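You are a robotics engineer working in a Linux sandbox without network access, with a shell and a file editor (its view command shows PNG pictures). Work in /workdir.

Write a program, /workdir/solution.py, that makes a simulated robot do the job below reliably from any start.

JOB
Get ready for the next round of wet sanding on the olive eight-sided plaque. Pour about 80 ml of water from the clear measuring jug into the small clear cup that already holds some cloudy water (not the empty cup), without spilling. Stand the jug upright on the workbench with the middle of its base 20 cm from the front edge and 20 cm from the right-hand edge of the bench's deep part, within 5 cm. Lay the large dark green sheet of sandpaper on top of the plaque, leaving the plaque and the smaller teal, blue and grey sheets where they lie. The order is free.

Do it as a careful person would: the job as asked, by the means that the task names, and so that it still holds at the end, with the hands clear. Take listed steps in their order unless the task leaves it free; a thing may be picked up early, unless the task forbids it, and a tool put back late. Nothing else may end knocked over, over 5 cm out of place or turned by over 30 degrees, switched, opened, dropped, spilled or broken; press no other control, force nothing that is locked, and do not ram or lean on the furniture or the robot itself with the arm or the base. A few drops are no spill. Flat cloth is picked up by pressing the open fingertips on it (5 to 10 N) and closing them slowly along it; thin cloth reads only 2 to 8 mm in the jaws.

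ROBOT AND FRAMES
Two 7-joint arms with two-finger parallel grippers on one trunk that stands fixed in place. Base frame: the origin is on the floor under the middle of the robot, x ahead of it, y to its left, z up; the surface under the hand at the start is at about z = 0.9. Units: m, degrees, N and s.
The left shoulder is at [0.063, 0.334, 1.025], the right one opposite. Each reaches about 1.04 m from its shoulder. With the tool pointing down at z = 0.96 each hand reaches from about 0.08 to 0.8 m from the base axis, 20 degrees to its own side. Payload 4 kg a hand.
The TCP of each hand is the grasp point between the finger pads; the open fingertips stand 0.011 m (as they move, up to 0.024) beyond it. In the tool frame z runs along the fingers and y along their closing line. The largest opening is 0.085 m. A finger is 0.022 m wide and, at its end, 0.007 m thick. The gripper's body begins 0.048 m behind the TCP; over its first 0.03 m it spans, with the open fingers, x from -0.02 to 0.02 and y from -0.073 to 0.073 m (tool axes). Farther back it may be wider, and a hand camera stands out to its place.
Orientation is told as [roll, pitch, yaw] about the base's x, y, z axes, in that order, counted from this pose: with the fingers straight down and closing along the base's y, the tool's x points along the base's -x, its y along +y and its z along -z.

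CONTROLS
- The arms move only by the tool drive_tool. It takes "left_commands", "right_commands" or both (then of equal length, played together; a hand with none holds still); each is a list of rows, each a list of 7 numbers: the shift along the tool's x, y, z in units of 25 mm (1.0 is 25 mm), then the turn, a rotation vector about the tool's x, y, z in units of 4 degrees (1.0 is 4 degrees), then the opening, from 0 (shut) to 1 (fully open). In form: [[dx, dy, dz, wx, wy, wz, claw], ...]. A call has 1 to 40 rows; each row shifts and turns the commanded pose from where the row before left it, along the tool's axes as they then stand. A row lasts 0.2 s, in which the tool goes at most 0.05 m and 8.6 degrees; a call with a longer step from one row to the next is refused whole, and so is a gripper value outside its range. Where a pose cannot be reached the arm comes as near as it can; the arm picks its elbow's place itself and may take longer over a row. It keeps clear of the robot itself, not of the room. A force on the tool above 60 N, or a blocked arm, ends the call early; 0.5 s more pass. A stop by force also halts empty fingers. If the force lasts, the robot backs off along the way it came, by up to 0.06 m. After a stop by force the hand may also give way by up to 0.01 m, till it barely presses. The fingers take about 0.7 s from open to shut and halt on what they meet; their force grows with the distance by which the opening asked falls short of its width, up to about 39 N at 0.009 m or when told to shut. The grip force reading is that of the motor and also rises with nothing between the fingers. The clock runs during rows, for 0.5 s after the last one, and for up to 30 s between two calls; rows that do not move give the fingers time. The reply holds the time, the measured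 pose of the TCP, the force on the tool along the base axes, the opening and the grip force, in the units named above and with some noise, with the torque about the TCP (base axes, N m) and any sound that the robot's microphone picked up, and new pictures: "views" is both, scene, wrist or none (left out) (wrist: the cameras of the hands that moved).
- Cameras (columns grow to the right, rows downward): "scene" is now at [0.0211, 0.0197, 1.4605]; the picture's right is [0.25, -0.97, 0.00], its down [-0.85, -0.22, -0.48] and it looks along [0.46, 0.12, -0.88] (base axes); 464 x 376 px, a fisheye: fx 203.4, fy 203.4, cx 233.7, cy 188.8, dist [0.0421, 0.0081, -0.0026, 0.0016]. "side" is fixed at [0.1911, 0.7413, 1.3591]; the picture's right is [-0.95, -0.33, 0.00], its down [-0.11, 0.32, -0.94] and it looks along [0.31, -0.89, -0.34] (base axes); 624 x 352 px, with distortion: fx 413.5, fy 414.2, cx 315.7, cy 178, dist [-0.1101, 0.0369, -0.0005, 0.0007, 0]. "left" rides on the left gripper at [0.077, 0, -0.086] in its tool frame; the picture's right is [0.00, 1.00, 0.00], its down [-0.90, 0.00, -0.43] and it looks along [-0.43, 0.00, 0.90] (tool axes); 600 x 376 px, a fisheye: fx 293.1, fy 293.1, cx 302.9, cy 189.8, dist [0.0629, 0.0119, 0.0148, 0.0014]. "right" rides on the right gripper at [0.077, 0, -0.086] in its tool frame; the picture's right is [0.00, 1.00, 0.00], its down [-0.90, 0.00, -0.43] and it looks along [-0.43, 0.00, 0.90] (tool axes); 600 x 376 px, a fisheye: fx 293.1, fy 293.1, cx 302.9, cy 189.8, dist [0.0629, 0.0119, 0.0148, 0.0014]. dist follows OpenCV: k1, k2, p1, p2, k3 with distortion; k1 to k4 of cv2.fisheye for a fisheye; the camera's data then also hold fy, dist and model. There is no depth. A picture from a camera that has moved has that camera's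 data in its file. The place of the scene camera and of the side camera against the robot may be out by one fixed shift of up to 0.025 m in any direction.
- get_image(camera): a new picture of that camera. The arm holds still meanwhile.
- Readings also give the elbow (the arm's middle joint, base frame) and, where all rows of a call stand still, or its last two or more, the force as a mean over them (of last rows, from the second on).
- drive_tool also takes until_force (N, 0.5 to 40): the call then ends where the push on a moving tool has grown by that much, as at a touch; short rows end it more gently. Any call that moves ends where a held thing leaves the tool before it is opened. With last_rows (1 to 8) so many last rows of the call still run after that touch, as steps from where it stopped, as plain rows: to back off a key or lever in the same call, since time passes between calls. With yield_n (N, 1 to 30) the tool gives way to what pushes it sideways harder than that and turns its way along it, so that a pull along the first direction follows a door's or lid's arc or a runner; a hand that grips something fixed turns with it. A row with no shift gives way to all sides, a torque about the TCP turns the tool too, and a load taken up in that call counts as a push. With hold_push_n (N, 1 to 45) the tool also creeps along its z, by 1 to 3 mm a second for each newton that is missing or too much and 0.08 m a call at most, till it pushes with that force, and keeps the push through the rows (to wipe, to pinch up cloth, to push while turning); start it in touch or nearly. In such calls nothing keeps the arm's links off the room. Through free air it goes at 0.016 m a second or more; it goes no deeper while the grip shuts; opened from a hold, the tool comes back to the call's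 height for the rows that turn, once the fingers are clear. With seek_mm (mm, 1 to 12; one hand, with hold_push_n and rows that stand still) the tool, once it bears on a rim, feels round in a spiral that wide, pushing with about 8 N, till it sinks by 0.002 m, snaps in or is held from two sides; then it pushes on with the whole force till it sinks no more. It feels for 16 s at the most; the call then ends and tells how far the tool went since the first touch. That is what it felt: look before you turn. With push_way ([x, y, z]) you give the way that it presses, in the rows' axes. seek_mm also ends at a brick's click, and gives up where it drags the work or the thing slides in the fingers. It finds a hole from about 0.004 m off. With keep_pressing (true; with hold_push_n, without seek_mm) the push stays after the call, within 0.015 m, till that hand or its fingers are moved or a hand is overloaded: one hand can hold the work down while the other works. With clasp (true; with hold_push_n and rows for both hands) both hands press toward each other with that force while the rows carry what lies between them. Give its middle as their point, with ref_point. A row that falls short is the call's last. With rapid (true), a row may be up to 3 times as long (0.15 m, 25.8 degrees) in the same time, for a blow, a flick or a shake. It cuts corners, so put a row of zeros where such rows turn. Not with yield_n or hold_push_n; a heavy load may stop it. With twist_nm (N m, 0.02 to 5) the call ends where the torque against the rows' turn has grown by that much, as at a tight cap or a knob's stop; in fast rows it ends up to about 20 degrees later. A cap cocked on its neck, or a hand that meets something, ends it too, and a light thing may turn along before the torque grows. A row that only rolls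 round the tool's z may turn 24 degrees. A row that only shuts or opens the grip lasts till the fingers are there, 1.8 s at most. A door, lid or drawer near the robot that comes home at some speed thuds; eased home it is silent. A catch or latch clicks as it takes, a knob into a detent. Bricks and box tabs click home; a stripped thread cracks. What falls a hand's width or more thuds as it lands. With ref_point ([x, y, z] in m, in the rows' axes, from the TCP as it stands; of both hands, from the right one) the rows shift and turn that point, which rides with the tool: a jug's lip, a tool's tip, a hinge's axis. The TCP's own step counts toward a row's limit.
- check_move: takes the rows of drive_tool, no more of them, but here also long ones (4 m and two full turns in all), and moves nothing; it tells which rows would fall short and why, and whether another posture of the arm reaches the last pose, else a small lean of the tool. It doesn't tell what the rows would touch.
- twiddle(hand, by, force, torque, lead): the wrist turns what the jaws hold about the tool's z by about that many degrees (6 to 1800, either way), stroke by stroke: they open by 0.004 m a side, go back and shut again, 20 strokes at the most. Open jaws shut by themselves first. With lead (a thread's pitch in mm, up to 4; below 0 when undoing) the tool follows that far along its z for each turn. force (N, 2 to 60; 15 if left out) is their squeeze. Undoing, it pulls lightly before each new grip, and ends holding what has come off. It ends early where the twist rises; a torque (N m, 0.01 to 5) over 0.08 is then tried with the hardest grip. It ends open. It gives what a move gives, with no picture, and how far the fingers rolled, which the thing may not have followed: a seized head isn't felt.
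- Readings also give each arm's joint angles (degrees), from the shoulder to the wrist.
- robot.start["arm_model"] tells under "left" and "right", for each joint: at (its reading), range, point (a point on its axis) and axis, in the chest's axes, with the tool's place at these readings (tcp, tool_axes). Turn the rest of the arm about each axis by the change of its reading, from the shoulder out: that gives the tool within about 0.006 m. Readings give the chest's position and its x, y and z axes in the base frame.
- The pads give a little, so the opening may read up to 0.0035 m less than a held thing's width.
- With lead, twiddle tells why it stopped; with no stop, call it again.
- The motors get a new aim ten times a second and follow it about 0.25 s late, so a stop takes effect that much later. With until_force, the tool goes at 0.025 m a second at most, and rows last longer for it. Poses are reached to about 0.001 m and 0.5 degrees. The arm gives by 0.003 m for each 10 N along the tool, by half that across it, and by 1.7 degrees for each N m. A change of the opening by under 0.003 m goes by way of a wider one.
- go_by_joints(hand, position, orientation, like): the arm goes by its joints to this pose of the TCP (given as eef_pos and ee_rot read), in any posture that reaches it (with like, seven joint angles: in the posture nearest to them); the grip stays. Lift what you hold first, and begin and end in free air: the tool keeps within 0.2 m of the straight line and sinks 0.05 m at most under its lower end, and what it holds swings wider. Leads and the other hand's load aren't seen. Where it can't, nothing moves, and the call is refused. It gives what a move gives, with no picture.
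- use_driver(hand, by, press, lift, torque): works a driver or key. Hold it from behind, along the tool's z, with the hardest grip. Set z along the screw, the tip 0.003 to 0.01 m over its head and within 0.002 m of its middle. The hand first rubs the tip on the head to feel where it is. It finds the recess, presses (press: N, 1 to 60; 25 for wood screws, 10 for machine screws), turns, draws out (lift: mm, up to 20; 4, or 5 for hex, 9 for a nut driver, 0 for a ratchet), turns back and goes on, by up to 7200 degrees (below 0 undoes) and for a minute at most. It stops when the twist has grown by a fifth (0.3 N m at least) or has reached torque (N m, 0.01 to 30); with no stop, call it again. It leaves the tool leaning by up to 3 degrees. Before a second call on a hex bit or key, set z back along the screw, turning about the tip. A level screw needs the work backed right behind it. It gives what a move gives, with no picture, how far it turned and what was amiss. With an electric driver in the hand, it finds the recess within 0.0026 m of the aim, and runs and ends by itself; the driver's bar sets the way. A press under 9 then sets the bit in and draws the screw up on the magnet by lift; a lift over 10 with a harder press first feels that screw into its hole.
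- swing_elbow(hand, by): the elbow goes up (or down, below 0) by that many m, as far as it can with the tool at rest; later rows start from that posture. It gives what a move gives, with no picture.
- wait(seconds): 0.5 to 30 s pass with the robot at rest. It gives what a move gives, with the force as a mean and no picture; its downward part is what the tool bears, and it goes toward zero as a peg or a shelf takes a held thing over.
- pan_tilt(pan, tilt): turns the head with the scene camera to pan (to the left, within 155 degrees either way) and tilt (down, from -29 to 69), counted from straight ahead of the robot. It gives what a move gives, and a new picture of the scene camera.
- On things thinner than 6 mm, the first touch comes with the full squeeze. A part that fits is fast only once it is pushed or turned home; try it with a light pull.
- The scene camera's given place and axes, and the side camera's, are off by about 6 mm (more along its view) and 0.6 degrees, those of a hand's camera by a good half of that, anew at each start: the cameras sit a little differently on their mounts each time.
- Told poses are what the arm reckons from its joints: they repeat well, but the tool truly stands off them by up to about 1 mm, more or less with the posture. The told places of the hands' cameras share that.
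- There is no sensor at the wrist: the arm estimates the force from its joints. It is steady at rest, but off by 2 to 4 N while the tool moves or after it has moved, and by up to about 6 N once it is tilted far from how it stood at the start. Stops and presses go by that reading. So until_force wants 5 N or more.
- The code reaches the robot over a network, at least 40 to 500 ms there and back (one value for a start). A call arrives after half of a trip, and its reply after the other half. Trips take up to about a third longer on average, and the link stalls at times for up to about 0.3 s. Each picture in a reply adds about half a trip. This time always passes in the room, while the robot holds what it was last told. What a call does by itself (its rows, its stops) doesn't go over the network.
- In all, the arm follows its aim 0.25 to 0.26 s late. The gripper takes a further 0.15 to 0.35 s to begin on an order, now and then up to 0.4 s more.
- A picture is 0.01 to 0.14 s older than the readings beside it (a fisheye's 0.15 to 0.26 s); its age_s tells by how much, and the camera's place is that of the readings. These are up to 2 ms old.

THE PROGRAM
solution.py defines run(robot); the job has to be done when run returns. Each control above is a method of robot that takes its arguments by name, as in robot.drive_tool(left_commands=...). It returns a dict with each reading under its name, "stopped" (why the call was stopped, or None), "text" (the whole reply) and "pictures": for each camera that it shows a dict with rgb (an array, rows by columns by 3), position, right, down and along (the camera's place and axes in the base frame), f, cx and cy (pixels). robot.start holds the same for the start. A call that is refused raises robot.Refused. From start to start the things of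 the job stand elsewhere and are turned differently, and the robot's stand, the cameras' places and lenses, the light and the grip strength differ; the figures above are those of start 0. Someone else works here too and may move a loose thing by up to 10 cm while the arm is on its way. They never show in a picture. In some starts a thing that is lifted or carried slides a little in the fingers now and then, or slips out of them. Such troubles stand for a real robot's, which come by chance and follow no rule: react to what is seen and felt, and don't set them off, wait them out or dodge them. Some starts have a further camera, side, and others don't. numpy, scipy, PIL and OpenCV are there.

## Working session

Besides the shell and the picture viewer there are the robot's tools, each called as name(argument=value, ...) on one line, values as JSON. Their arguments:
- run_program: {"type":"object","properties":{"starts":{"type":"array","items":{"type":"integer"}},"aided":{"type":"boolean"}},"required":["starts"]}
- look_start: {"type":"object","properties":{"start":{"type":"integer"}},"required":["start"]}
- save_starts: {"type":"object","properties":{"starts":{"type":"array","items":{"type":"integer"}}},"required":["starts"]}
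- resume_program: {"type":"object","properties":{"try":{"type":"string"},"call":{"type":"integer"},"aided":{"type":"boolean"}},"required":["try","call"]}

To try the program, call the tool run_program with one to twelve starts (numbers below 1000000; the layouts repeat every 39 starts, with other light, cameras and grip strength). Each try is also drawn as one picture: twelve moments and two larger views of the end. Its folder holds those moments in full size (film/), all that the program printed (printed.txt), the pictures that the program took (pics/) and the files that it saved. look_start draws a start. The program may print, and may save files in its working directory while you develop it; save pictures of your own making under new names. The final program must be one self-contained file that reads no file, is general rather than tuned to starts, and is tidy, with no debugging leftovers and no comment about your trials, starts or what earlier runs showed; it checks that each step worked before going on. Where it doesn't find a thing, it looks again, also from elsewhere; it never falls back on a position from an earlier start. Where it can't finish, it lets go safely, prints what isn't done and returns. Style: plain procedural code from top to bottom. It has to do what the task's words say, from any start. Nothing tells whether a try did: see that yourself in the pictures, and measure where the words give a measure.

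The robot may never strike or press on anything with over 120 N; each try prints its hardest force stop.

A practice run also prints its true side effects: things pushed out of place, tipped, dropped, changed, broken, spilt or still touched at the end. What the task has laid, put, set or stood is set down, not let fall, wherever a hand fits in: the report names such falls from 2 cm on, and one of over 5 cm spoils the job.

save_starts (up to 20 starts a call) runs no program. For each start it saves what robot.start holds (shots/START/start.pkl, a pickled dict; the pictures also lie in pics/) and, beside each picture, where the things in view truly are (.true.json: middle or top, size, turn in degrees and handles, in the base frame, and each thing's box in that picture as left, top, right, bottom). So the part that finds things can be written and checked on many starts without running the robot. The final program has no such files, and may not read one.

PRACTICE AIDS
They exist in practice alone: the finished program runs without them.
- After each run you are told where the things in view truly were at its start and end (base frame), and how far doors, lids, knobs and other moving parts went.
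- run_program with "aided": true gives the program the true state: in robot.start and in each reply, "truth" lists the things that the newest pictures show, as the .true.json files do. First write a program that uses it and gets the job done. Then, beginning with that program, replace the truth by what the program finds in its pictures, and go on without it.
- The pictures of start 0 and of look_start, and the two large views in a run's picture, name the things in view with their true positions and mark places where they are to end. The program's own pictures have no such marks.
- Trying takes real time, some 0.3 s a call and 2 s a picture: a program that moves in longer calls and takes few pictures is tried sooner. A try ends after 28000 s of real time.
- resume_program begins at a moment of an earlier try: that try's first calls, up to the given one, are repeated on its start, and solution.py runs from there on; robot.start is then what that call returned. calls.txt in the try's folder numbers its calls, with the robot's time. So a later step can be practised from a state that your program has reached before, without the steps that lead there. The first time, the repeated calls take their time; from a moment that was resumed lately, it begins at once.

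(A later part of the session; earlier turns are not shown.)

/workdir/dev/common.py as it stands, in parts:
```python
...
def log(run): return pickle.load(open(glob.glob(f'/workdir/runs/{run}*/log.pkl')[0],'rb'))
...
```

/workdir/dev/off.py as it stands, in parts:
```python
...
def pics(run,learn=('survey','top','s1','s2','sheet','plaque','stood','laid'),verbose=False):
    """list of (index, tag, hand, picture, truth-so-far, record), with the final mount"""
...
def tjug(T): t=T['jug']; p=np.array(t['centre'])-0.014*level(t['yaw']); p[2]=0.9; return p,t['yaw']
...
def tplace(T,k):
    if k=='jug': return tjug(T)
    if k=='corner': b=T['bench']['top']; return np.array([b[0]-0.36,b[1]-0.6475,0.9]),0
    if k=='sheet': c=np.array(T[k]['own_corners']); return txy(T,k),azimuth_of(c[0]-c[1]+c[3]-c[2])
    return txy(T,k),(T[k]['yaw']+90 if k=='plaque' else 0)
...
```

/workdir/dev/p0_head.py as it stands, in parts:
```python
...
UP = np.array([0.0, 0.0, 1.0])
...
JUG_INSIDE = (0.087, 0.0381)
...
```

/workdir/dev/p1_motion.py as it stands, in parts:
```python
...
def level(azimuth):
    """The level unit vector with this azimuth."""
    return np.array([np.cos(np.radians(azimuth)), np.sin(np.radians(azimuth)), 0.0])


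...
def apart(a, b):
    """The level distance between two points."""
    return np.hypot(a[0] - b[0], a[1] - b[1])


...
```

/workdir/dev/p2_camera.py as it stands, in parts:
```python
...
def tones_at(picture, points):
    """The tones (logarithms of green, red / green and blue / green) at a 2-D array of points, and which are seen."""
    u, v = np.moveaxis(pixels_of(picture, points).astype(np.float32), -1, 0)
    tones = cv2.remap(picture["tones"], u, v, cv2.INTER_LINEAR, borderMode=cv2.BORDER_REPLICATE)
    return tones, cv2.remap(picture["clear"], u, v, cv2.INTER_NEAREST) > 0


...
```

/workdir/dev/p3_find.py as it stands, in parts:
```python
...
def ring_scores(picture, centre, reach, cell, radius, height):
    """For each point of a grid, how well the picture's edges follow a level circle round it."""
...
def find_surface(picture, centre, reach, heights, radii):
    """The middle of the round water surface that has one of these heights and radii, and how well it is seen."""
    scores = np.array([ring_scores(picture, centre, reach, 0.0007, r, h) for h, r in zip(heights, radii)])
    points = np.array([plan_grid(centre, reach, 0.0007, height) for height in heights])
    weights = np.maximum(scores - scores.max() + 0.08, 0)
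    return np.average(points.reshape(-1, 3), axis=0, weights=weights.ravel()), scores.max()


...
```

View /tmp/a.png

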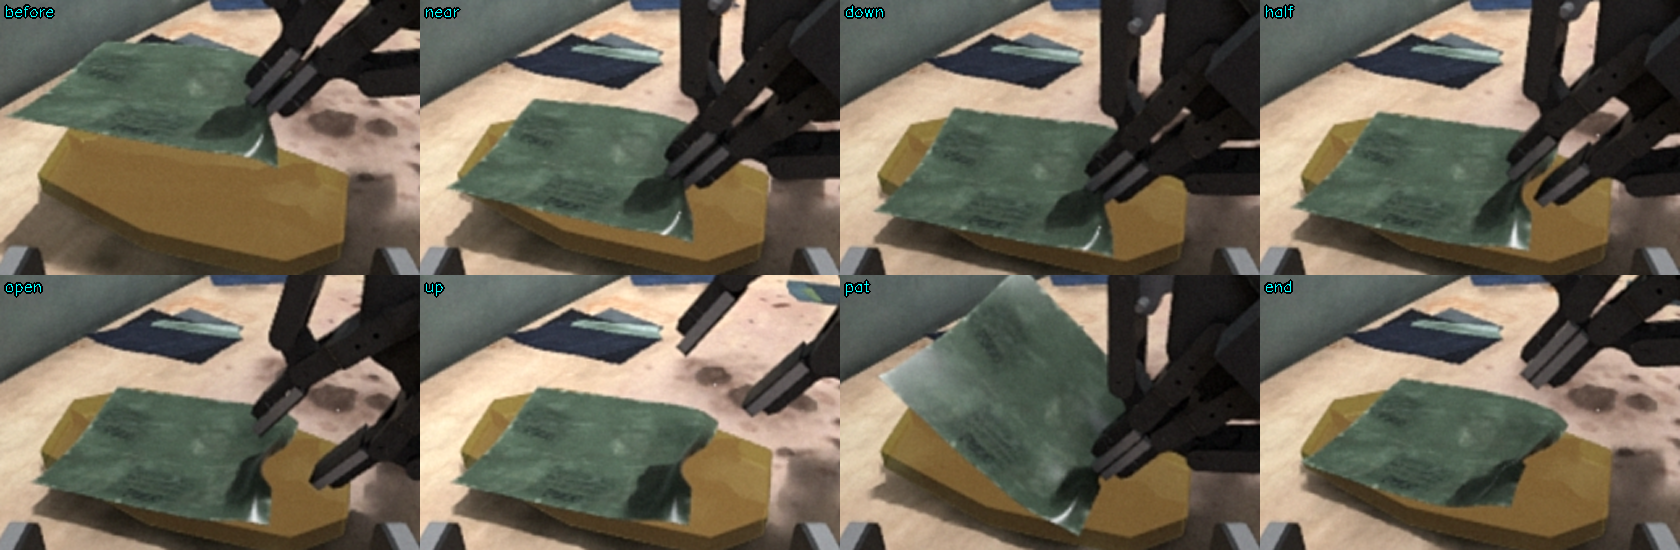

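```bash
cd /workdir && cat > dev/vol.py <<'E'
exec(open('/workdir/dev/off.py').read())
import glob
for d in sorted(glob.glob(f'/workdir/runs/{sys.argv[1]}*')):
    run=os.path.basename(d); o=[]
    for i,tag,h,p,T,r in pics(run):
        if tag=='locate' and 'jug' in T:
            c,y=tjug(T)
            if apart(p['position'],c)>0.09: continue
            hs=np.arange(0.045,0.076,0.001); s,sc=find_surface(p,c,0.005,hs,np.polyval(JUG_INSIDE,hs))
            v=1e6*np.pi*(np.polyval(JUG_INSIDE,s[2]-0.9)**3-JUG_INSIDE[1]**3)/(3*JUG_INSIDE[0]); o.append('%d: %.1fmm %.0fml'%(i,1000*(s[2]-0.9),v))
    print(run,' | '.join(o))
E
python3 dev/vol.py 014
python3 - <<'E'
exec(open('/workdir/dev/off.py').read())
for s in (58,69,67,72,68,70):
    last={}
    for i,(t,r) in enumerate(log(f'014_start{s}')):
        for x in r.get('truth',[]):
            if 'centre' not in x: continue
            n=x['name']
            if n in last and apart(last[n],x['centre'])>0.008 and not any(k in t for k in('carry','jug_sag','pour_rounds','pour:locate')) and t!='pour': print(s,i,t,n[:14],last[n][:2],x['centre'][:2])
            last[n]=x['centre']
E
```

```text
014_start58 32: 68.2mm 362ml | 54: 68.2mm 362ml | 103: 56.4mm 291ml
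014_start67 31: 67.8mm 359ml | 53: 67.6mm 358ml | 103: 55.7mm 288ml
014_start68 31: 68.1mm 362ml | 54: 68.3mm 363ml | 104: 56.2mm 290ml
014_start69 31: 67.5mm 358ml | 34: 68.6mm 364ml | 57: 68.1mm 361ml | 107: 55.9mm 289ml
014_start70 32: 67.7mm 359ml | 55: 68.0mm 360ml | 105: 55.0mm 284ml
014_start72 31: 67.3mm 357ml | 34: 67.5mm 358ml | 57: 68.0mm 360ml | 107: 55.7mm 288ml
58 13 park:travel lid [0.727, -0.611] [0.78, -0.535]
58 13 park:travel lid [0.78, -0.535] [0.723, -0.609]
58 13 park:travel lid [0.723, -0.609] [0.782, -0.535]
58 13 park:travel lid [0.782, -0.535] [0.725, -0.609]
58 13 park:travel empty clear tu [0.723, -0.609] [0.782, -0.535]
58 13 park:travel lid [0.725, -0.609] [0.782, -0.536]
58 14 survey:travel lid [0.782, -0.536] [0.727, -0.611]
58 14 survey:travel lid [0.727, -0.611] [0.78, -0.535]
58 14 survey:travel lid [0.78, -0.535] [0.723, -0.609]
58 14 survey:travel lid [0.723, -0.609] [0.782, -0.535]
58 14 survey:travel empty clear tu [0.782, -0.535] [0.723, -0.609]
58 14 survey:travel lid [0.782, -0.535] [0.725, -0.609]
58 14 survey:travel empty clear tu [0.723, -0.609] [0.782, -0.535]
58 14 survey:travel lid [0.725, -0.609] [0.782, -0.536]
58 15 find_spot:survey lid [0.782, -0.536] [0.727, -0.611]
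58 15 find_spot:survey lid [0.727, -0.611] [0.78, -0.535]
58 15 find_spot:survey lid [0.78, -0.535] [0.723, -0.609]
58 15 find_spot:survey lid [0.723, -0.609] [0.782, -0.535]
58 15 find_spot:survey empty clear tu [0.782, -0.535] [0.723, -0.609]
58 15 find_spot:survey lid [0.782, -0.535] [0.725, -0.609]
58 15 find_spot:survey empty clear tu [0.723, -0.609] [0.782, -0.535]
58 15 find_spot:survey lid [0.725, -0.609] [0.782, -0.536]
58 16 find_spot:survey lid [0.782, -0.536] [0.727, -0.611]
58 16 find_spot:survey lid [0.727, -0.611] [0.78, -0.535]
58 16 find_spot:survey lid [0.78, -0.535] [0.723, -0.609]
58 16 find_spot:survey lid [0.723, -0.609] [0.782, -0.535]
58 16 find_spot:survey empty clear tu [0.782, -0.535] [0.723, -0.609]
58 16 find_spot:survey lid [0.782, -0.535] [0.725, -0.609]
58 16 find_spot:survey empty clear tu [0.723, -0.609] [0.782, -0.535]
58 16 find_spot:survey lid [0.725, -0.609] [0.782, -0.536]
58 17 survey:travel lid [0.782, -0.536] [0.727, -0.611]
58 17 survey:travel lid [0.727, -0.611] [0.78, -0.535]
58 17 survey:travel lid [0.78, -0.535] [0.723, -0.609]
58 17 survey:travel lid [0.723, -0.609] [0.782, -0.535]
58 17 survey:travel empty clear tu [0.782, -0.535] [0.723, -0.609]
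58 17 survey:travel lid [0.782, -0.535] [0.725, -0.609]
58 17 survey:travel empty clear tu [0.723, -0.609] [0.782, -0.535]
58 17 survey:travel lid [0.725, -0.609] [0.782, -0.536]
58 18 survey:travel lid [0.782, -0.536] [0.727, -0.611]
58 18 survey:travel lid [0.727, -0.611] [0.78, -0.535]
58 18 survey:travel lid [0.78, -0.535] [0.723, -0.609]
58 18 survey:travel lid [0.723, -0.609] [0.782, -0.535]
58 18 survey:travel empty clear tu [0.782, -0.535] [0.723, -0.609]
58 18 survey:travel lid [0.782, -0.535] [0.725, -0.609]
58 18 survey:travel empty clear tu [0.723, -0.609] [0.782, -0.535]
58 18 survey:travel lid [0.725, -0.609] [0.782, -0.536]
58 19 find_spot:survey lid [0.782, -0.536] [0.727, -0.611]
58 19 find_spot:survey lid [0.727, -0.611] [0.78, -0.535]
58 19 find_spot:survey lid [0.78, -0.535] [0.723, -0.609]
58 19 find_spot:survey lid [0.723, -0.609] [0.782, -0.535]
58 19 find_spot:survey empty clear tu [0.782, -0.535] [0.723, -0.609]
58 19 find_spot:survey lid [0.782, -0.535] [0.725, -0.609]
58 19 find_spot:survey empty clear tu [0.723, -0.609] [0.782, -0.535]
58 19 find_spot:survey lid [0.725, -0.609] [0.782, -0.536]
58 20 find_spot:survey lid [0.782, -0.536] [0.727, -0.611]
58 20 find_spot:survey lid [0.727, -0.611] [0.78, -0.535]
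58 20 find_spot:survey lid [0.78, -0.535] [0.723, -0.609]
58 20 find_spot:survey lid [0.723, -0.609] [0.782, -0.535]
58 20 find_spot:survey empty clear tu [0.782, -0.535] [0.723, -0.609]
58 20 find_spot:survey lid [0.782, -0.535] [0.725, -0.609]
58 20 find_spot:survey empty clear tu [0.723, -0.609] [0.782, -0.535]
58 20 find_spot:survey lid [0.725, -0.609] [0.782, -0.536]
58 21 survey:travel lid [0.782, -0.536] [0.727, -0.611]
58 21 survey:travel lid [0.727, -0.611] [0.78, -0.535]
58 21 survey:travel lid [0.78, -0.535] [0.723, -0.609]
58 21 survey:travel lid [0.723, -0.609] [0.782, -0.535]
58 21 survey:travel empty clear tu [0.782, -0.535] [0.723, -0.609]
58 21 survey:travel lid [0.782, -0.535] [0.725, -0.609]
58 21 survey:travel empty clear tu [0.723, -0.609] [0.782, -0.535]
58 21 survey:travel lid [0.725, -0.609] [0.782, -0.536]
58 22 survey:travel lid [0.782, -0.536] [0.727, -0.611]
58 22 survey:travel lid [0.727, -0.611] [0.78, -0.535]
58 22 survey:travel lid [0.78, -0.535] [0.723, -0.609]
58 22 survey:travel lid [0.723, -0.609] [0.782, -0.535]
58 22 survey:travel empty clear tu [0.782, -0.535] [0.723, -0.609]
58 23 find_spot:survey lid [0.782, -0.535] [0.727, -0.611]
58 23 find_spot:survey lid [0.727, -0.611] [0.78, -0.535]
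58 23 find_spot:survey lid [0.78, -0.535] [0.723, -0.609]
58 23 find_spot:survey lid [0.723, -0.609] [0.782, -0.535]
58 24 find_spot:survey lid [0.782, -0.535] [0.727, -0.611]
58 24 find_spot:survey lid [0.727, -0.611] [0.78, -0.535]
58 24 find_spot:survey lid [0.78, -0.535] [0.723, -0.609]
58 24 find_spot:survey lid [0.723, -0.609] [0.782, -0.535]
58 25 park:travel lid [0.782, -0.535] [0.727, -0.611]
58 25 park:travel lid [0.727, -0.611] [0.78, -0.535]
58 25 park:travel lid [0.78, -0.535] [0.723, -0.609]
58 25 park:travel lid [0.723, -0.609] [0.782, -0.535]
58 25 park:travel lid [0.782, -0.535] [0.725, -0.609]
58 25 park:travel empty clear tu [0.723, -0.609] [0.782, -0.535]
58 25 park:travel lid [0.725, -0.609] [0.782, -0.536]
58 29 park:travel lid [0.782, -0.536] [0.727, -0.611]
58 29 park:travel lid [0.727, -0.611] [0.78, -0.535]
58 29 park:travel empty clear tu [0.782, -0.535] [0.725, -0.609]
58 30 locate:travel lid [0.782, -0.536] [0.727, -0.611]
58 30 locate:travel lid [0.727, -0.611] [0.78, -0.535]
58 30 locate:travel empty clear tu [0.725, -0.609] [0.782, -0.535]
58 30 locate:travel empty clear tu [0.782, -0.535] [0.725, -0.609]
58 30 locate:travel empty clear tu [0.725, -0.609] [0.782, -0.536]
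58 31 stand_jug:locate lid [0.782, -0.536] [0.727, -0.611]
58 31 stand_jug:locate lid [0.727, -0.611] [0.78, -0.535]
58 31 stand_jug:locate empty clear tu [0.782, -0.535] [0.725, -0.609]
58 31 stand_jug:locate empty clear tu [0.725, -0.609] [0.782, -0.536]
58 32 stand_jug:locate lid [0.782, -0.536] [0.727, -0.611]
58 32 stand_jug:locate lid [0.727, -0.611] [0.78, -0.535]
58 32 stand_jug:locate empty clear tu [0.782, -0.535] [0.725, -0.609]
58 32 stand_jug:locate empty clear tu [0.725, -0.609] [0.782, -0.536]
58 33 stand_jug:set_claw lid [0.782, -0.536] [0.727, -0.611]
58 33 stand_jug:set_claw lid [0.727, -0.611] [0.78, -0.535]
58 33 stand_jug:set_claw empty clear tu [0.782, -0.535] [0.725, -0.609]
58 33 stand_jug:set_claw empty clear tu [0.725, -0.609] [0.782, -0.536]
58 34 stand_jug:travel lid [0.782, -0.536] [0.727, -0.611]
58 34 stand_jug:travel lid [0.727, -0.611] [0.78, -0.535]
58 34 stand_jug:travel empty clear tu [0.782, -0.535] [0.725, -0.609]
58 34 stand_jug:travel empty clear tu [0.725, -0.609] [0.782, -0.536]
58 35 stand_jug:travel lid [0.782, -0.536] [0.727, -0.611]
58 35 stand_jug:travel lid [0.727, -0.611] [0.78, -0.535]
58 35 stand_jug:travel empty clear tu [0.782, -0.535] [0.725, -0.609]
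58 35 stand_jug:travel empty clear tu [0.725, -0.609] [0.782, -0.536]
58 36 stand_jug:jug_is_at lid [0.782, -0.536] [0.727, -0.611]
58 36 stand_jug:jug_is_at lid [0.727, -0.611] [0.78, -0.535]
58 36 stand_jug:jug_is_at empty clear tu [0.782, -0.535] [0.725, -0.609]
58 36 stand_jug:jug_is_at empty clear tu [0.725, -0.609] [0.782, -0.536]
58 37 stand_jug:jug_is_at lid [0.782, -0.536] [0.727, -0.611]
58 37 stand_jug:jug_is_at lid [0.727, -0.611] [0.78, -0.535]
58 37 stand_jug:jug_is_at empty clear tu [0.782, -0.535] [0.725, -0.609]
58 37 stand_jug:jug_is_at empty clear tu [0.725, -0.609] [0.782, -0.536]
58 38 take_handle:stand_jug lid [0.782, -0.536] [0.727, -0.611]
58 38 take_handle:stand_jug lid [0.727, -0.611] [0.78, -0.535]
58 38 take_handle:stand_jug empty clear tu [0.782, -0.535] [0.725, -0.609]
58 38 take_handle:stand_jug empty clear tu [0.725, -0.609] [0.782, -0.536]
58 39 stand_jug:jug_is_at lid [0.782, -0.536] [0.727, -0.611]
58 39 stand_jug:jug_is_at lid [0.727, -0.611] [0.78, -0.535]
58 39 stand_jug:jug_is_at empty clear tu [0.782, -0.535] [0.725, -0.609]
58 39 stand_jug:jug_is_at empty clear tu [0.725, -0.609] [0.782, -0.536]
58 40 stand_jug:jug_is_at lid [0.782, -0.536] [0.727, -0.611]
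58 40 stand_jug:jug_is_at lid [0.727, -0.611] [0.78, -0.535]
58 40 stand_jug:jug_is_at empty clear tu [0.782, -0.535] [0.725, -0.609]
58 40 stand_jug:jug_is_at empty clear tu [0.725, -0.609] [0.782, -0.536]
58 41 stand_jug:set_claw lid [0.782, -0.536] [0.727, -0.611]
58 41 stand_jug:set_claw lid [0.727, -0.611] [0.78, -0.535]
58 41 stand_jug:set_claw empty clear tu [0.782, -0.535] [0.725, -0.609]
58 41 stand_jug:set_claw empty clear tu [0.725, -0.609] [0.782, -0.536]
58 47 stand_jug:ease_claw lid [0.782, -0.536] [0.727, -0.611]
58 47 stand_jug:ease_claw lid [0.727, -0.611] [0.78, -0.535]
58 47 stand_jug:ease_claw empty clear tu [0.782, -0.535] [0.725, -0.609]
58 47 stand_jug:ease_claw empty clear tu [0.725, -0.609] [0.782, -0.536]
58 48 ease_claw:set_claw lid [0.782, -0.536] [0.727, -0.611]
58 48 ease_claw:set_claw lid [0.727, -0.611] [0.78, -0.535]
58 48 ease_claw:set_claw empty clear tu [0.782, -0.535] [0.725, -0.609]
58 48 ease_claw:set_claw empty clear tu [0.725, -0.609] [0.782, -0.536]
58 49 take_handle:stand_jug lid [0.782, -0.536] [0.727, -0.611]
58 49 take_handle:stand_jug lid [0.727, -0.611] [0.78, -0.535]
58 49 take_handle:stand_jug empty clear tu [0.782, -0.535] [0.725, -0.609]
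58 49 take_handle:stand_jug empty clear tu [0.725, -0.609] [0.782, -0.536]
58 50 park:travel lid [0.782, -0.536] [0.727, -0.611]
58 50 park:travel lid [0.727, -0.611] [0.78, -0.535]
58 50 park:travel empty clear tu [0.782, -0.535] [0.725, -0.609]
58 50 park:travel empty clear tu [0.725, -0.609] [0.782, -0.536]
58 51 park:travel lid [0.782, -0.536] [0.727, -0.611]
58 51 park:travel lid [0.727, -0.611] [0.78, -0.535]
58 51 park:travel empty clear tu [0.782, -0.535] [0.725, -0.609]
58 94 pour:put_back measuring jug [0.686, -0.146] [0.442, 0.005]
58 104 park:travel lid [0.78, -0.535] [0.727, -0.611]
58 104 park:travel lid [0.727, -0.611] [0.78, -0.535]
58 104 park:travel empty clear tu [0.782, -0.535] [0.723, -0.609]
58 104 park:travel lid [0.78, -0.535] [0.725, -0.609]
58 104 park:travel empty clear tu [0.723, -0.609] [0.782, -0.535]
58 104 park:travel lid [0.725, -0.609] [0.782, -0.536]
58 104 park:travel empty clear tu [0.782, -0.535] [0.725, -0.609]
58 105 locate:set_claw lid [0.782, -0.536] [0.727, -0.611]
58 105 locate:set_claw lid [0.727, -0.611] [0.78, -0.535]
58 105 locate:set_claw lid [0.78, -0.535] [0.725, -0.609]
58 105 locate:set_claw empty clear tu [0.723, -0.609] [0.782, -0.535]
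58 105 locate:set_claw lid [0.725, -0.609] [0.782, -0.536]
58 105 locate:set_claw empty clear tu [0.782, -0.535] [0.725, -0.609]
58 106 locate:travel lid [0.782, -0.536] [0.727, -0.611]
58 106 locate:travel lid [0.727, -0.611] [0.78, -0.535]
58 106 locate:travel lid [0.78, -0.535] [0.725, -0.609]
58 106 locate:travel empty clear tu [0.723, -0.609] [0.782, -0.535]
58 106 locate:travel lid [0.725, -0.609] [0.782, -0.536]
58 106 locate:travel empty clear tu [0.782, -0.535] [0.725, -0.609]
58 107 locate lid [0.782, -0.536] [0.727, -0.611]
58 107 locate lid [0.727, -0.611] [0.78, -0.535]
58 107 locate lid [0.78, -0.535] [0.725, -0.609]
58 107 locate empty clear tu [0.723, -0.609] [0.782, -0.535]
58 107 locate lid [0.725, -0.609] [0.782, -0.536]
58 107 locate empty clear tu [0.782, -0.535] [0.725, -0.609]
58 108 locate lid [0.782, -0.536] [0.727, -0.611]
58 108 locate lid [0.727, -0.611] [0.78, -0.535]
58 108 locate empty clear tu [0.725, -0.609] [0.782, -0.535]
58 108 locate empty clear tu [0.782, -0.535] [0.725, -0.609]
58 109 park:travel lid [0.782, -0.536] [0.727, -0.611]
58 109 park:travel lid [0.727, -0.611] [0.78, -0.535]
58 109 park:travel empty clear tu [0.725, -0.609] [0.782, -0.535]
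58 109 park:travel empty clear tu [0.782, -0.535] [0.725, -0.609]
58 109 park:travel empty clear tu [0.725, -0.609] [0.782, -0.536]
58 110 locate:travel lid [0.782, -0.536] [0.727, -0.611]
58 111 lay_sheet:locate lid [0.727, -0.611] [0.78, -0.535]
58 111 lay_sheet:locate lid [0.782, -0.536] [0.727, -0.611]
58 112 lay_sheet:locate lid [0.727, -0.611] [0.78, -0.535]
58 112 lay_sheet:locate lid [0.781, -0.535] [0.727, -0.611]
58 113 pinch_sheet:set_claw lid [0.727, -0.611] [0.78, -0.535]
58 113 pinch_sheet:set_claw lid [0.781, -0.535] [0.727, -0.611]
58 114 pinch_sheet:travel lid [0.727, -0.611] [0.78, -0.535]
58 114 pinch_sheet:travel lid [0.782, -0.536] [0.727, -0.611]
58 114 pinch_sheet:travel lid [0.727, -0.611] [0.781, -0.535]
58 114 pinch_sheet:travel lid [0.781, -0.535] [0.723, -0.609]
58 115 pinch_sheet:travel lid [0.723, -0.609] [0.781, -0.535]
58 122 lay_sheet:pinch_sheet dark green eig [0.722, -0.34] [0.723, -0.33]
58 131 set_sheet_down:ease_claw dark green eig [0.714, 0.257] [0.724, 0.26]
58 136 set_sheet_down:touch_down dark green eig [0.725, 0.26] [0.735, 0.258]
58 139 park:travel lid [0.781, -0.535] [0.727, -0.611]
58 139 park:travel lid [0.727, -0.611] [0.78, -0.535]
58 139 park:travel empty clear tu [0.782, -0.535] [0.725, -0.609]
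58 139 park:travel empty clear tu [0.725, -0.609] [0.782, -0.536]
58 140 locate:travel lid [0.782, -0.536] [0.727, -0.611]
58 140 locate:travel lid [0.727, -0.611] [0.78, -0.535]
58 140 locate:travel empty clear tu [0.782, -0.535] [0.725, -0.609]
58 140 locate:travel empty clear tu [0.725, -0.609] [0.782, -0.536]
58 141 lay_sheet:locate lid [0.782, -0.536] [0.727, -0.611]
58 141 lay_sheet:locate lid [0.727, -0.611] [0.78, -0.535]
58 141 lay_sheet:locate empty clear tu [0.782, -0.535] [0.725, -0.609]
58 141 lay_sheet:locate empty clear tu [0.725, -0.609] [0.782, -0.536]
58 142 lay_sheet:locate lid [0.782, -0.536] [0.727, -0.611]
58 142 lay_sheet:locate lid [0.727, -0.611] [0.78, -0.535]
58 142 lay_sheet:locate empty clear tu [0.782, -0.535] [0.725, -0.609]
58 142 lay_sheet:locate empty clear tu [0.725, -0.609] [0.782, -0.536]
58 143 locate:travel lid [0.782, -0.536] [0.727, -0.611]
58 143 locate:travel lid [0.727, -0.611] [0.78, -0.535]
58 143 locate:travel empty clear tu [0.782, -0.535] [0.725, -0.609]
58 144 lay_sheet:locate lid [0.782, -0.536] [0.727, -0.611]
58 144 lay_sheet:locate lid [0.727, -0.611] [0.78, -0.535]
58 144 lay_sheet:locate empty clear tu [0.725, -0.609] [0.782, -0.535]
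58 144 lay_sheet:locate empty clear tu [0.782, -0.535] [0.725, -0.609]
58 145 lay_sheet:locate lid [0.782, -0.536] [0.727, -0.611]
58 145 lay_sheet:locate lid [0.727, -0.611] [0.78, -0.535]
58 145 lay_sheet:locate empty clear tu [0.725, -0.609] [0.782, -0.535]
< truncated lines 244-884 >
...cate:travel lid [0.775, -0.609] [0.83, -0.535]
68 26 locate:travel empty clear tu [0.775, -0.609] [0.832, -0.535]
68 32 park:travel lid [0.832, -0.535] [0.775, -0.609]
68 32 park:travel empty clear tu [0.832, -0.535] [0.775, -0.609]
68 32 park:travel lid [0.775, -0.609] [0.832, -0.536]
68 33 stand_jug:set_claw lid [0.832, -0.535] [0.775, -0.609]
68 33 stand_jug:set_claw empty clear tu [0.775, -0.609] [0.832, -0.535]
68 33 stand_jug:set_claw empty clear tu [0.832, -0.535] [0.775, -0.609]
68 33 stand_jug:set_claw lid [0.775, -0.609] [0.832, -0.536]
68 47 stand_jug:ease_claw lid [0.832, -0.536] [0.775, -0.61]
68 47 stand_jug:ease_claw empty clear tu [0.775, -0.609] [0.832, -0.536]
68 47 stand_jug:ease_claw empty clear tu [0.832, -0.536] [0.775, -0.61]
68 47 stand_jug:ease_claw lid [0.775, -0.61] [0.831, -0.535]
68 48 ease_claw:set_claw lid [0.832, -0.536] [0.775, -0.61]
68 48 ease_claw:set_claw empty clear tu [0.775, -0.609] [0.832, -0.536]
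68 48 ease_claw:set_claw empty clear tu [0.832, -0.536] [0.775, -0.61]
68 48 ease_claw:set_claw lid [0.775, -0.61] [0.831, -0.535]
68 49 take_handle:stand_jug lid [0.832, -0.536] [0.775, -0.61]
68 49 take_handle:stand_jug empty clear tu [0.775, -0.609] [0.832, -0.536]
68 49 take_handle:stand_jug empty clear tu [0.832, -0.536] [0.775, -0.61]
68 49 take_handle:stand_jug lid [0.775, -0.61] [0.831, -0.535]
68 50 park:travel lid [0.832, -0.536] [0.775, -0.61]
68 50 park:travel empty clear tu [0.775, -0.609] [0.832, -0.536]
68 50 park:travel empty clear tu [0.832, -0.536] [0.775, -0.61]
68 50 park:travel lid [0.775, -0.61] [0.831, -0.535]
68 51 park:travel lid [0.832, -0.536] [0.775, -0.61]
68 51 park:travel empty clear tu [0.775, -0.609] [0.832, -0.536]
68 94 pour:put_back measuring jug [0.881, -0.284] [0.58, -0.054]
68 95 pour:put_back measuring jug [0.58, -0.054] [0.496, 0.005]
68 105 park:travel lid [0.831, -0.535] [0.773, -0.609]
68 105 park:travel empty clear tu [0.831, -0.535] [0.773, -0.609]
68 105 park:travel empty clear tu [0.773, -0.609] [0.832, -0.535]
68 105 park:travel empty clear tu [0.832, -0.535] [0.775, -0.609]
68 105 park:travel lid [0.775, -0.609] [0.832, -0.536]
68 106 locate:set_claw lid [0.832, -0.536] [0.773, -0.609]
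68 106 locate:set_claw empty clear tu [0.773, -0.609] [0.832, -0.535]
68 106 locate:set_claw empty clear tu [0.832, -0.535] [0.775, -0.609]
68 106 locate:set_claw lid [0.775, -0.609] [0.832, -0.536]
68 107 locate:travel lid [0.832, -0.536] [0.773, -0.609]
68 110 park:travel empty clear tu [0.775, -0.609] [0.832, -0.536]
68 111 locate:travel empty clear tu [0.831, -0.535] [0.775, -0.609]
68 111 locate:travel empty clear tu [0.775, -0.609] [0.833, -0.536]
68 111 locate:travel empty clear tu [0.833, -0.536] [0.774, -0.609]
68 112 lay_sheet:locate empty clear tu [0.774, -0.609] [0.832, -0.536]
68 112 lay_sheet:locate empty clear tu [0.831, -0.535] [0.775, -0.609]
68 112 lay_sheet:locate empty clear tu [0.775, -0.609] [0.833, -0.536]
68 112 lay_sheet:locate empty clear tu [0.833, -0.536] [0.774, -0.609]
68 113 lay_sheet:locate lid [0.773, -0.609] [0.83, -0.535]
68 113 lay_sheet:locate empty clear tu [0.774, -0.609] [0.832, -0.535]
68 113 lay_sheet:locate lid [0.831, -0.535] [0.777, -0.611]
68 114 pinch_sheet:set_claw lid [0.777, -0.611] [0.83, -0.535]
68 114 pinch_sheet:set_claw lid [0.831, -0.535] [0.777, -0.611]
68 115 pinch_sheet:travel lid [0.777, -0.611] [0.83, -0.535]
68 115 pinch_sheet:travel lid [0.832, -0.536] [0.777, -0.611]
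68 115 pinch_sheet:travel lid [0.773, -0.609] [0.831, -0.535]
68 123 lay_sheet:pinch_sheet dark green eig [0.771, -0.34] [0.773, -0.331]
68 138 park:travel empty clear tu [0.832, -0.535] [0.775, -0.609]
68 138 park:travel lid [0.832, -0.536] [0.775, -0.61]
68 139 locate:travel empty clear tu [0.775, -0.609] [0.832, -0.535]
68 139 locate:travel empty clear tu [0.832, -0.535] [0.775, -0.609]
68 139 locate:travel lid [0.775, -0.61] [0.832, -0.536]
68 139 locate:travel lid [0.832, -0.536] [0.775, -0.61]
68 139 locate:travel empty clear tu [0.775, -0.609] [0.832, -0.536]
68 139 locate:travel empty clear tu [0.832, -0.536] [0.775, -0.61]
68 140 lay_sheet:locate empty clear tu [0.775, -0.61] [0.832, -0.535]
68 140 lay_sheet:locate empty clear tu [0.832, -0.535] [0.775, -0.609]
68 140 lay_sheet:locate lid [0.775, -0.61] [0.832, -0.536]
68 140 lay_sheet:locate lid [0.832, -0.536] [0.775, -0.61]
68 140 lay_sheet:locate empty clear tu [0.775, -0.609] [0.832, -0.536]
68 140 lay_sheet:locate empty clear tu [0.832, -0.536] [0.775, -0.61]
68 141 lay_sheet:locate lid [0.773, -0.609] [0.83, -0.535]
68 141 lay_sheet:locate lid [0.832, -0.535] [0.775, -0.609]
68 141 lay_sheet:locate empty clear tu [0.773, -0.609] [0.832, -0.535]
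68 141 lay_sheet:locate empty clear tu [0.832, -0.535] [0.775, -0.609]
68 142 pinch_sheet:set_claw lid [0.773, -0.609] [0.83, -0.535]
68 142 pinch_sheet:set_claw lid [0.832, -0.535] [0.775, -0.609]
68 142 pinch_sheet:set_claw empty clear tu [0.773, -0.609] [0.832, -0.535]
68 142 pinch_sheet:set_claw empty clear tu [0.832, -0.535] [0.775, -0.609]
68 143 pinch_sheet:travel lid [0.773, -0.609] [0.83, -0.535]
68 143 pinch_sheet:travel lid [0.832, -0.535] [0.775, -0.609]
68 143 pinch_sheet:travel empty clear tu [0.773, -0.609] [0.832, -0.535]
68 143 pinch_sheet:travel empty clear tu [0.832, -0.535] [0.775, -0.609]
68 144 pinch_sheet:travel lid [0.773, -0.609] [0.83, -0.535]
68 144 pinch_sheet:travel lid [0.832, -0.535] [0.775, -0.609]
68 144 pinch_sheet:travel empty clear tu [0.773, -0.609] [0.832, -0.535]
68 144 pinch_sheet:travel empty clear tu [0.832, -0.535] [0.775, -0.609]
68 145 lay_sheet:pinch_sheet lid [0.773, -0.609] [0.83, -0.535]
68 145 lay_sheet:pinch_sheet lid [0.832, -0.535] [0.775, -0.609]
68 145 lay_sheet:pinch_sheet empty clear tu [0.773, -0.609] [0.832, -0.535]
68 145 lay_sheet:pinch_sheet empty clear tu [0.832, -0.535] [0.775, -0.609]
68 146 lay_sheet:pinch_sheet empty clear tu [0.775, -0.609] [0.832, -0.535]
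68 146 lay_sheet:pinch_sheet empty clear tu [0.832, -0.535] [0.775, -0.609]
68 146 lay_sheet:pinch_sheet lid [0.775, -0.609] [0.832, -0.536]
68 146 lay_sheet:pinch_sheet lid [0.832, -0.536] [0.775, -0.61]
68 146 lay_sheet:pinch_sheet empty clear tu [0.775, -0.609] [0.832, -0.536]
68 146 lay_sheet:pinch_sheet empty clear tu [0.832, -0.536] [0.775, -0.61]
68 147 lay_sheet:pinch_sheet empty clear tu [0.775, -0.61] [0.832, -0.535]
68 147 lay_sheet:pinch_sheet empty clear tu [0.832, -0.535] [0.775, -0.609]
68 147 lay_sheet:pinch_sheet lid [0.775, -0.61] [0.832, -0.536]
68 147 lay_sheet:pinch_sheet lid [0.832, -0.536] [0.775, -0.61]
68 147 lay_sheet:pinch_sheet empty clear tu [0.775, -0.609] [0.832, -0.536]
68 147 lay_sheet:pinch_sheet empty clear tu [0.832, -0.536] [0.775, -0.61]
68 148 pinch_sheet:touch_down empty clear tu [0.775, -0.61] [0.832, -0.535]
68 148 pinch_sheet:touch_down empty clear tu [0.832, -0.535] [0.775, -0.609]
68 148 pinch_sheet:touch_down lid [0.775, -0.61] [0.832, -0.536]
68 148 pinch_sheet:touch_down lid [0.832, -0.536] [0.775, -0.61]
68 148 pinch_sheet:touch_down empty clear tu [0.775, -0.609] [0.832, -0.536]
68 148 pinch_sheet:touch_down empty clear tu [0.832, -0.536] [0.775, -0.61]
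68 149 pinch_sheet:ease_claw empty clear tu [0.775, -0.61] [0.832, -0.535]
68 149 pinch_sheet:ease_claw empty clear tu [0.832, -0.535] [0.775, -0.609]
68 149 pinch_sheet:ease_claw lid [0.775, -0.61] [0.832, -0.536]
68 149 pinch_sheet:ease_claw lid [0.832, -0.536] [0.775, -0.61]
68 149 pinch_sheet:ease_claw empty clear tu [0.775, -0.609] [0.832, -0.536]
68 149 pinch_sheet:ease_claw empty clear tu [0.832, -0.536] [0.775, -0.61]
68 150 pinch_sheet:ease_claw empty clear tu [0.775, -0.61] [0.832, -0.535]
68 150 pinch_sheet:ease_claw empty clear tu [0.832, -0.535] [0.775, -0.609]
68 150 pinch_sheet:ease_claw lid [0.775, -0.61] [0.832, -0.536]
68 150 pinch_sheet:ease_claw lid [0.832, -0.536] [0.775, -0.61]
68 150 pinch_sheet:ease_claw empty clear tu [0.775, -0.609] [0.832, -0.536]
68 150 pinch_sheet:ease_claw empty clear tu [0.832, -0.536] [0.775, -0.61]
68 151 ease_claw:set_claw empty clear tu [0.775, -0.61] [0.832, -0.535]
68 151 ease_claw:set_claw empty clear tu [0.832, -0.535] [0.775, -0.609]
68 151 ease_claw:set_claw lid [0.775, -0.61] [0.832, -0.536]
68 151 ease_claw:set_claw lid [0.832, -0.536] [0.775, -0.61]
68 151 ease_claw:set_claw empty clear tu [0.775, -0.609] [0.832, -0.536]
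68 151 ease_claw:set_claw empty clear tu [0.832, -0.536] [0.775, -0.61]
68 152 lay_sheet:pinch_sheet dark green eig [0.451, 0.221] [0.454, 0.229]
68 152 lay_sheet:pinch_sheet empty clear tu [0.775, -0.61] [0.832, -0.535]
68 152 lay_sheet:pinch_sheet empty clear tu [0.832, -0.535] [0.775, -0.609]
68 152 lay_sheet:pinch_sheet lid [0.775, -0.61] [0.832, -0.536]
68 152 lay_sheet:pinch_sheet lid [0.832, -0.536] [0.775, -0.61]
68 152 lay_sheet:pinch_sheet empty clear tu [0.775, -0.609] [0.832, -0.536]
68 152 lay_sheet:pinch_sheet empty clear tu [0.832, -0.536] [0.775, -0.61]
68 176 park:travel empty clear tu [0.832, -0.535] [0.775, -0.609]
68 176 park:travel lid [0.775, -0.61] [0.832, -0.536]
68 176 park:travel lid [0.832, -0.536] [0.775, -0.61]
70 13 park:travel lid [0.777, -0.661] [0.83, -0.585]
70 13 park:travel lid [0.83, -0.585] [0.773, -0.659]
70 13 park:travel lid [0.773, -0.659] [0.832, -0.585]
70 14 survey:travel lid [0.832, -0.585] [0.777, -0.661]
70 14 survey:travel lid [0.777, -0.661] [0.83, -0.585]
70 14 survey:travel lid [0.83, -0.585] [0.773, -0.659]
70 14 survey:travel lid [0.773, -0.659] [0.832, -0.585]
70 14 survey:travel empty clear tu [0.773, -0.659] [0.832, -0.585]
70 15 find_spot:survey lid [0.832, -0.585] [0.777, -0.661]
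70 15 find_spot:survey lid [0.777, -0.661] [0.83, -0.585]
70 15 find_spot:survey lid [0.83, -0.585] [0.773, -0.659]
70 15 find_spot:survey lid [0.773, -0.659] [0.832, -0.585]
70 15 find_spot:survey empty clear tu [0.832, -0.585] [0.773, -0.659]
70 15 find_spot:survey empty clear tu [0.773, -0.659] [0.832, -0.585]
70 16 find_spot:survey lid [0.832, -0.585] [0.777, -0.661]
70 16 find_spot:survey lid [0.777, -0.661] [0.83, -0.585]
70 16 find_spot:survey lid [0.83, -0.585] [0.773, -0.659]
70 16 find_spot:survey lid [0.773, -0.659] [0.832, -0.585]
70 16 find_spot:survey empty clear tu [0.832, -0.585] [0.773, -0.659]
70 16 find_spot:survey empty clear tu [0.773, -0.659] [0.832, -0.585]
70 17 survey:travel lid [0.832, -0.585] [0.777, -0.661]
70 17 survey:travel lid [0.777, -0.661] [0.83, -0.585]
70 17 survey:travel lid [0.83, -0.585] [0.773, -0.659]
70 17 survey:travel lid [0.773, -0.659] [0.832, -0.585]
70 17 survey:travel empty clear tu [0.832, -0.585] [0.773, -0.659]
70 17 survey:travel empty clear tu [0.773, -0.659] [0.832, -0.585]
70 18 survey:travel lid [0.832, -0.585] [0.777, -0.661]
70 18 survey:travel lid [0.777, -0.661] [0.83, -0.585]
70 18 survey:travel lid [0.83, -0.585] [0.773, -0.659]
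70 18 survey:travel lid [0.773, -0.659] [0.832, -0.585]
70 18 survey:travel empty clear tu [0.832, -0.585] [0.773, -0.659]
70 18 survey:travel empty clear tu [0.773, -0.659] [0.832, -0.585]
70 19 find_spot:survey lid [0.832, -0.585] [0.777, -0.661]
70 19 find_spot:survey lid [0.777, -0.661] [0.83, -0.585]
70 19 find_spot:survey lid [0.83, -0.585] [0.773, -0.659]
70 19 find_spot:survey lid [0.773, -0.659] [0.832, -0.585]
70 19 find_spot:survey empty clear tu [0.832, -0.585] [0.773, -0.659]
70 19 find_spot:survey empty clear tu [0.773, -0.659] [0.832, -0.585]
70 20 find_spot:survey lid [0.832, -0.585] [0.777, -0.661]
70 20 find_spot:survey lid [0.777, -0.661] [0.83, -0.585]
70 20 find_spot:survey lid [0.83, -0.585] [0.773, -0.659]
70 20 find_spot:survey lid [0.773, -0.659] [0.832, -0.585]
70 20 find_spot:survey empty clear tu [0.832, -0.585] [0.773, -0.659]
70 20 find_spot:survey empty clear tu [0.773, -0.659] [0.832, -0.585]
70 21 survey:travel lid [0.832, -0.585] [0.777, -0.661]
70 21 survey:travel lid [0.777, -0.661] [0.83, -0.585]
70 21 survey:travel lid [0.83, -0.585] [0.773, -0.659]
70 21 survey:travel lid [0.773, -0.659] [0.832, -0.585]
70 21 survey:travel empty clear tu [0.832, -0.585] [0.773, -0.659]
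70 21 survey:travel empty clear tu [0.773, -0.659] [0.832, -0.585]
70 22 survey:travel lid [0.832, -0.585] [0.777, -0.661]
70 22 survey:travel lid [0.777, -0.661] [0.83, -0.585]
70 23 find_spot:survey lid [0.83, -0.585] [0.777, -0.661]
70 23 find_spot:survey lid [0.777, -0.661] [0.83, -0.585]
70 24 find_spot:survey lid [0.83, -0.585] [0.777, -0.661]
70 24 find_spot:survey lid [0.777, -0.661] [0.83, -0.585]
70 25 park:travel lid [0.83, -0.585] [0.777, -0.661]
70 25 park:travel lid [0.777, -0.661] [0.83, -0.585]
70 25 park:travel lid [0.83, -0.585] [0.773, -0.659]
70 25 park:travel lid [0.773, -0.659] [0.832, -0.585]
70 29 park:travel lid [0.83, -0.585] [0.777, -0.661]
70 29 park:travel lid [0.777, -0.661] [0.83, -0.585]
70 30 locate:travel lid [0.832, -0.585] [0.777, -0.661]
70 30 locate:travel lid [0.777, -0.661] [0.83, -0.585]
70 30 locate:travel empty clear tu [0.832, -0.585] [0.773, -0.659]
70 30 locate:travel empty clear tu [0.773, -0.659] [0.832, -0.585]
70 30 locate:travel lid [0.832, -0.585] [0.775, -0.659]
70 31 stand_jug:locate lid [0.777, -0.661] [0.83, -0.585]
70 31 stand_jug:locate empty clear tu [0.832, -0.585] [0.773, -0.659]
70 31 stand_jug:locate empty clear tu [0.773, -0.659] [0.832, -0.585]
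70 31 stand_jug:locate lid [0.832, -0.585] [0.775, -0.659]
70 32 stand_jug:locate lid [0.777, -0.661] [0.83, -0.585]
70 32 stand_jug:locate empty clear tu [0.832, -0.585] [0.773, -0.659]
70 32 stand_jug:locate empty clear tu [0.773, -0.659] [0.832, -0.585]
70 32 stand_jug:locate lid [0.832, -0.585] [0.775, -0.659]
70 33 park:travel lid [0.777, -0.661] [0.83, -0.585]
70 34 stand_jug:set_claw lid [0.832, -0.585] [0.777, -0.661]
70 34 stand_jug:set_claw lid [0.777, -0.661] [0.83, -0.585]
70 95 pour:put_back measuring jug [0.806, -0.273] [0.508, -0.052]
70 96 pour:put_back measuring jug [0.508, -0.052] [0.496, -0.044]
70 109 locate:travel lid [0.831, -0.585] [0.777, -0.661]
70 110 lay_sheet:locate lid [0.777, -0.661] [0.83, -0.585]
70 110 lay_sheet:locate lid [0.831, -0.585] [0.777, -0.661]
70 111 lay_sheet:locate lid [0.777, -0.661] [0.83, -0.585]
70 111 lay_sheet:locate lid [0.831, -0.585] [0.777, -0.661]
70 112 pinch_sheet:set_claw lid [0.777, -0.661] [0.83, -0.585]
70 112 pinch_sheet:set_claw lid [0.831, -0.585] [0.777, -0.661]
70 113 pinch_sheet:travel lid [0.777, -0.661] [0.83, -0.585]
70 113 pinch_sheet:travel lid [0.832, -0.586] [0.777, -0.661]
70 113 pinch_sheet:travel lid [0.777, -0.661] [0.831, -0.585]
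70 113 pinch_sheet:travel lid [0.831, -0.585] [0.773, -0.659]
70 114 pinch_sheet:travel lid [0.773, -0.659] [0.831, -0.585]
70 119 pinch_sheet:ease_claw dark green eig [0.769, -0.396] [0.761, -0.392]
70 121 lay_sheet:pinch_sheet dark green eig [0.761, -0.392] [0.762, -0.382]
70 145 park:travel lid [0.832, -0.586] [0.777, -0.661]
70 145 park:travel lid [0.777, -0.661] [0.83, -0.585]
70 145 park:travel empty clear tu [0.832, -0.586] [0.773, -0.659]
```

```bash
cd /workdir && cat > dev/vol.py <<'E'
exec(open('/workdir/dev/off.py').read())
import glob
def fit(ps,hs,rs):
    S=np.array([[sum(ring_scores(p,c,0.0007,0.0007,r,h).max() for p,c in ps)/len(ps) for r in rs] for h in hs])
    w=np.maximum(S-S.max()+0.06,0); return (w.sum(1)@hs)/w.sum(),(w.sum(0)@rs)/w.sum(),S.max()
for d in sorted(glob.glob(f'/workdir/runs/{sys.argv[1]}*')):
    run=os.path.basename(d); P=pics(run); ip=[o[0] for o in P if o[1]=='volume_in_cup']; out=run
    for k,hs,rs in (('jug',np.arange(0.048,0.075,0.001),np.arange(0.041,0.0461,0.0005)),('cup',np.arange(0.02,0.058,0.001),np.arange(0.029,0.0366,0.0005))):
        G=[[],[]]
        for i,tag,h,p,T,r in P:
            if k not in T or not any(('jug' if k=='jug' else 'water cup') in x['name'] for x in r.get('truth',[])): continue
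            c=tplace(T,k)[0]
            if T[k]['foot_top_z'][0]>0.9005 or T[k]['tilt']>0 or ip[0]<i<ip[-1] or apart(p['position'],c)>0.3: continue
            if tones_at(p,np.array([[c+0.04*UP+0.04*level(a) for a in range(0,360,20)]]))[1].mean()>0.75: G[i>=ip[-1]].append((p,c))
        (h0,r0,s0),(h1,r1,s1)=[fit(g,hs,rs) for g in G]
        out+=' | %s n%d,%d h %.1f %.1f r %.1f %.1f s %.2f %.2f -> %.1f ml'%(k,len(G[0]),len(G[1]),1000*h0,1000*h1,1000*r0,1000*r1,s0,s1,1e6*np.pi*abs(h0-h1)*(r0*r0+r0*r1+r1*r1)/3)
    print(out)
E
python3 dev/vol.py 014
```

```text
014_start58 | jug n5,1 h 69.1 59.3 r 44.0 42.6 s 0.86 0.91 -> 57.8 ml | cup n7,3 h 25.0 49.2 r 30.4 33.8 s 0.69 0.83 -> 78.5 ml
014_start67 | jug n6,1 h 67.1 58.7 r 44.1 42.5 s 0.78 0.92 -> 50.0 ml | cup n9,1 h 26.0 50.4 r 30.4 34.0 s 0.89 0.91 -> 79.6 ml
014_start68 | jug n5,2 h 68.2 56.7 r 44.0 42.8 s 0.84 0.80 -> 67.9 ml | cup n5,2 h 27.0 50.5 r 30.0 33.8 s 0.86 0.89 -> 75.4 ml
014_start69 | jug n6,4 h 68.4 55.1 r 43.9 43.2 s 0.87 0.58 -> 79.7 ml | cup n10,2 h 26.4 50.8 r 30.2 33.7 s 0.78 0.87 -> 78.5 ml
014_start70 | jug n8,1 h 67.3 57.1 r 44.1 42.5 s 0.80 0.93 -> 60.0 ml | cup n4,5 h 27.2 51.7 r 30.3 34.1 s 0.90 0.89 -> 79.9 ml
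014_start72 | jug n8,1 h 68.0 58.7 r 44.0 42.6 s 0.84 0.95 -> 54.9 ml | cup n6,2 h 26.4 50.5 r 30.3 33.9 s 0.85 0.89 -> 77.8 ml
```

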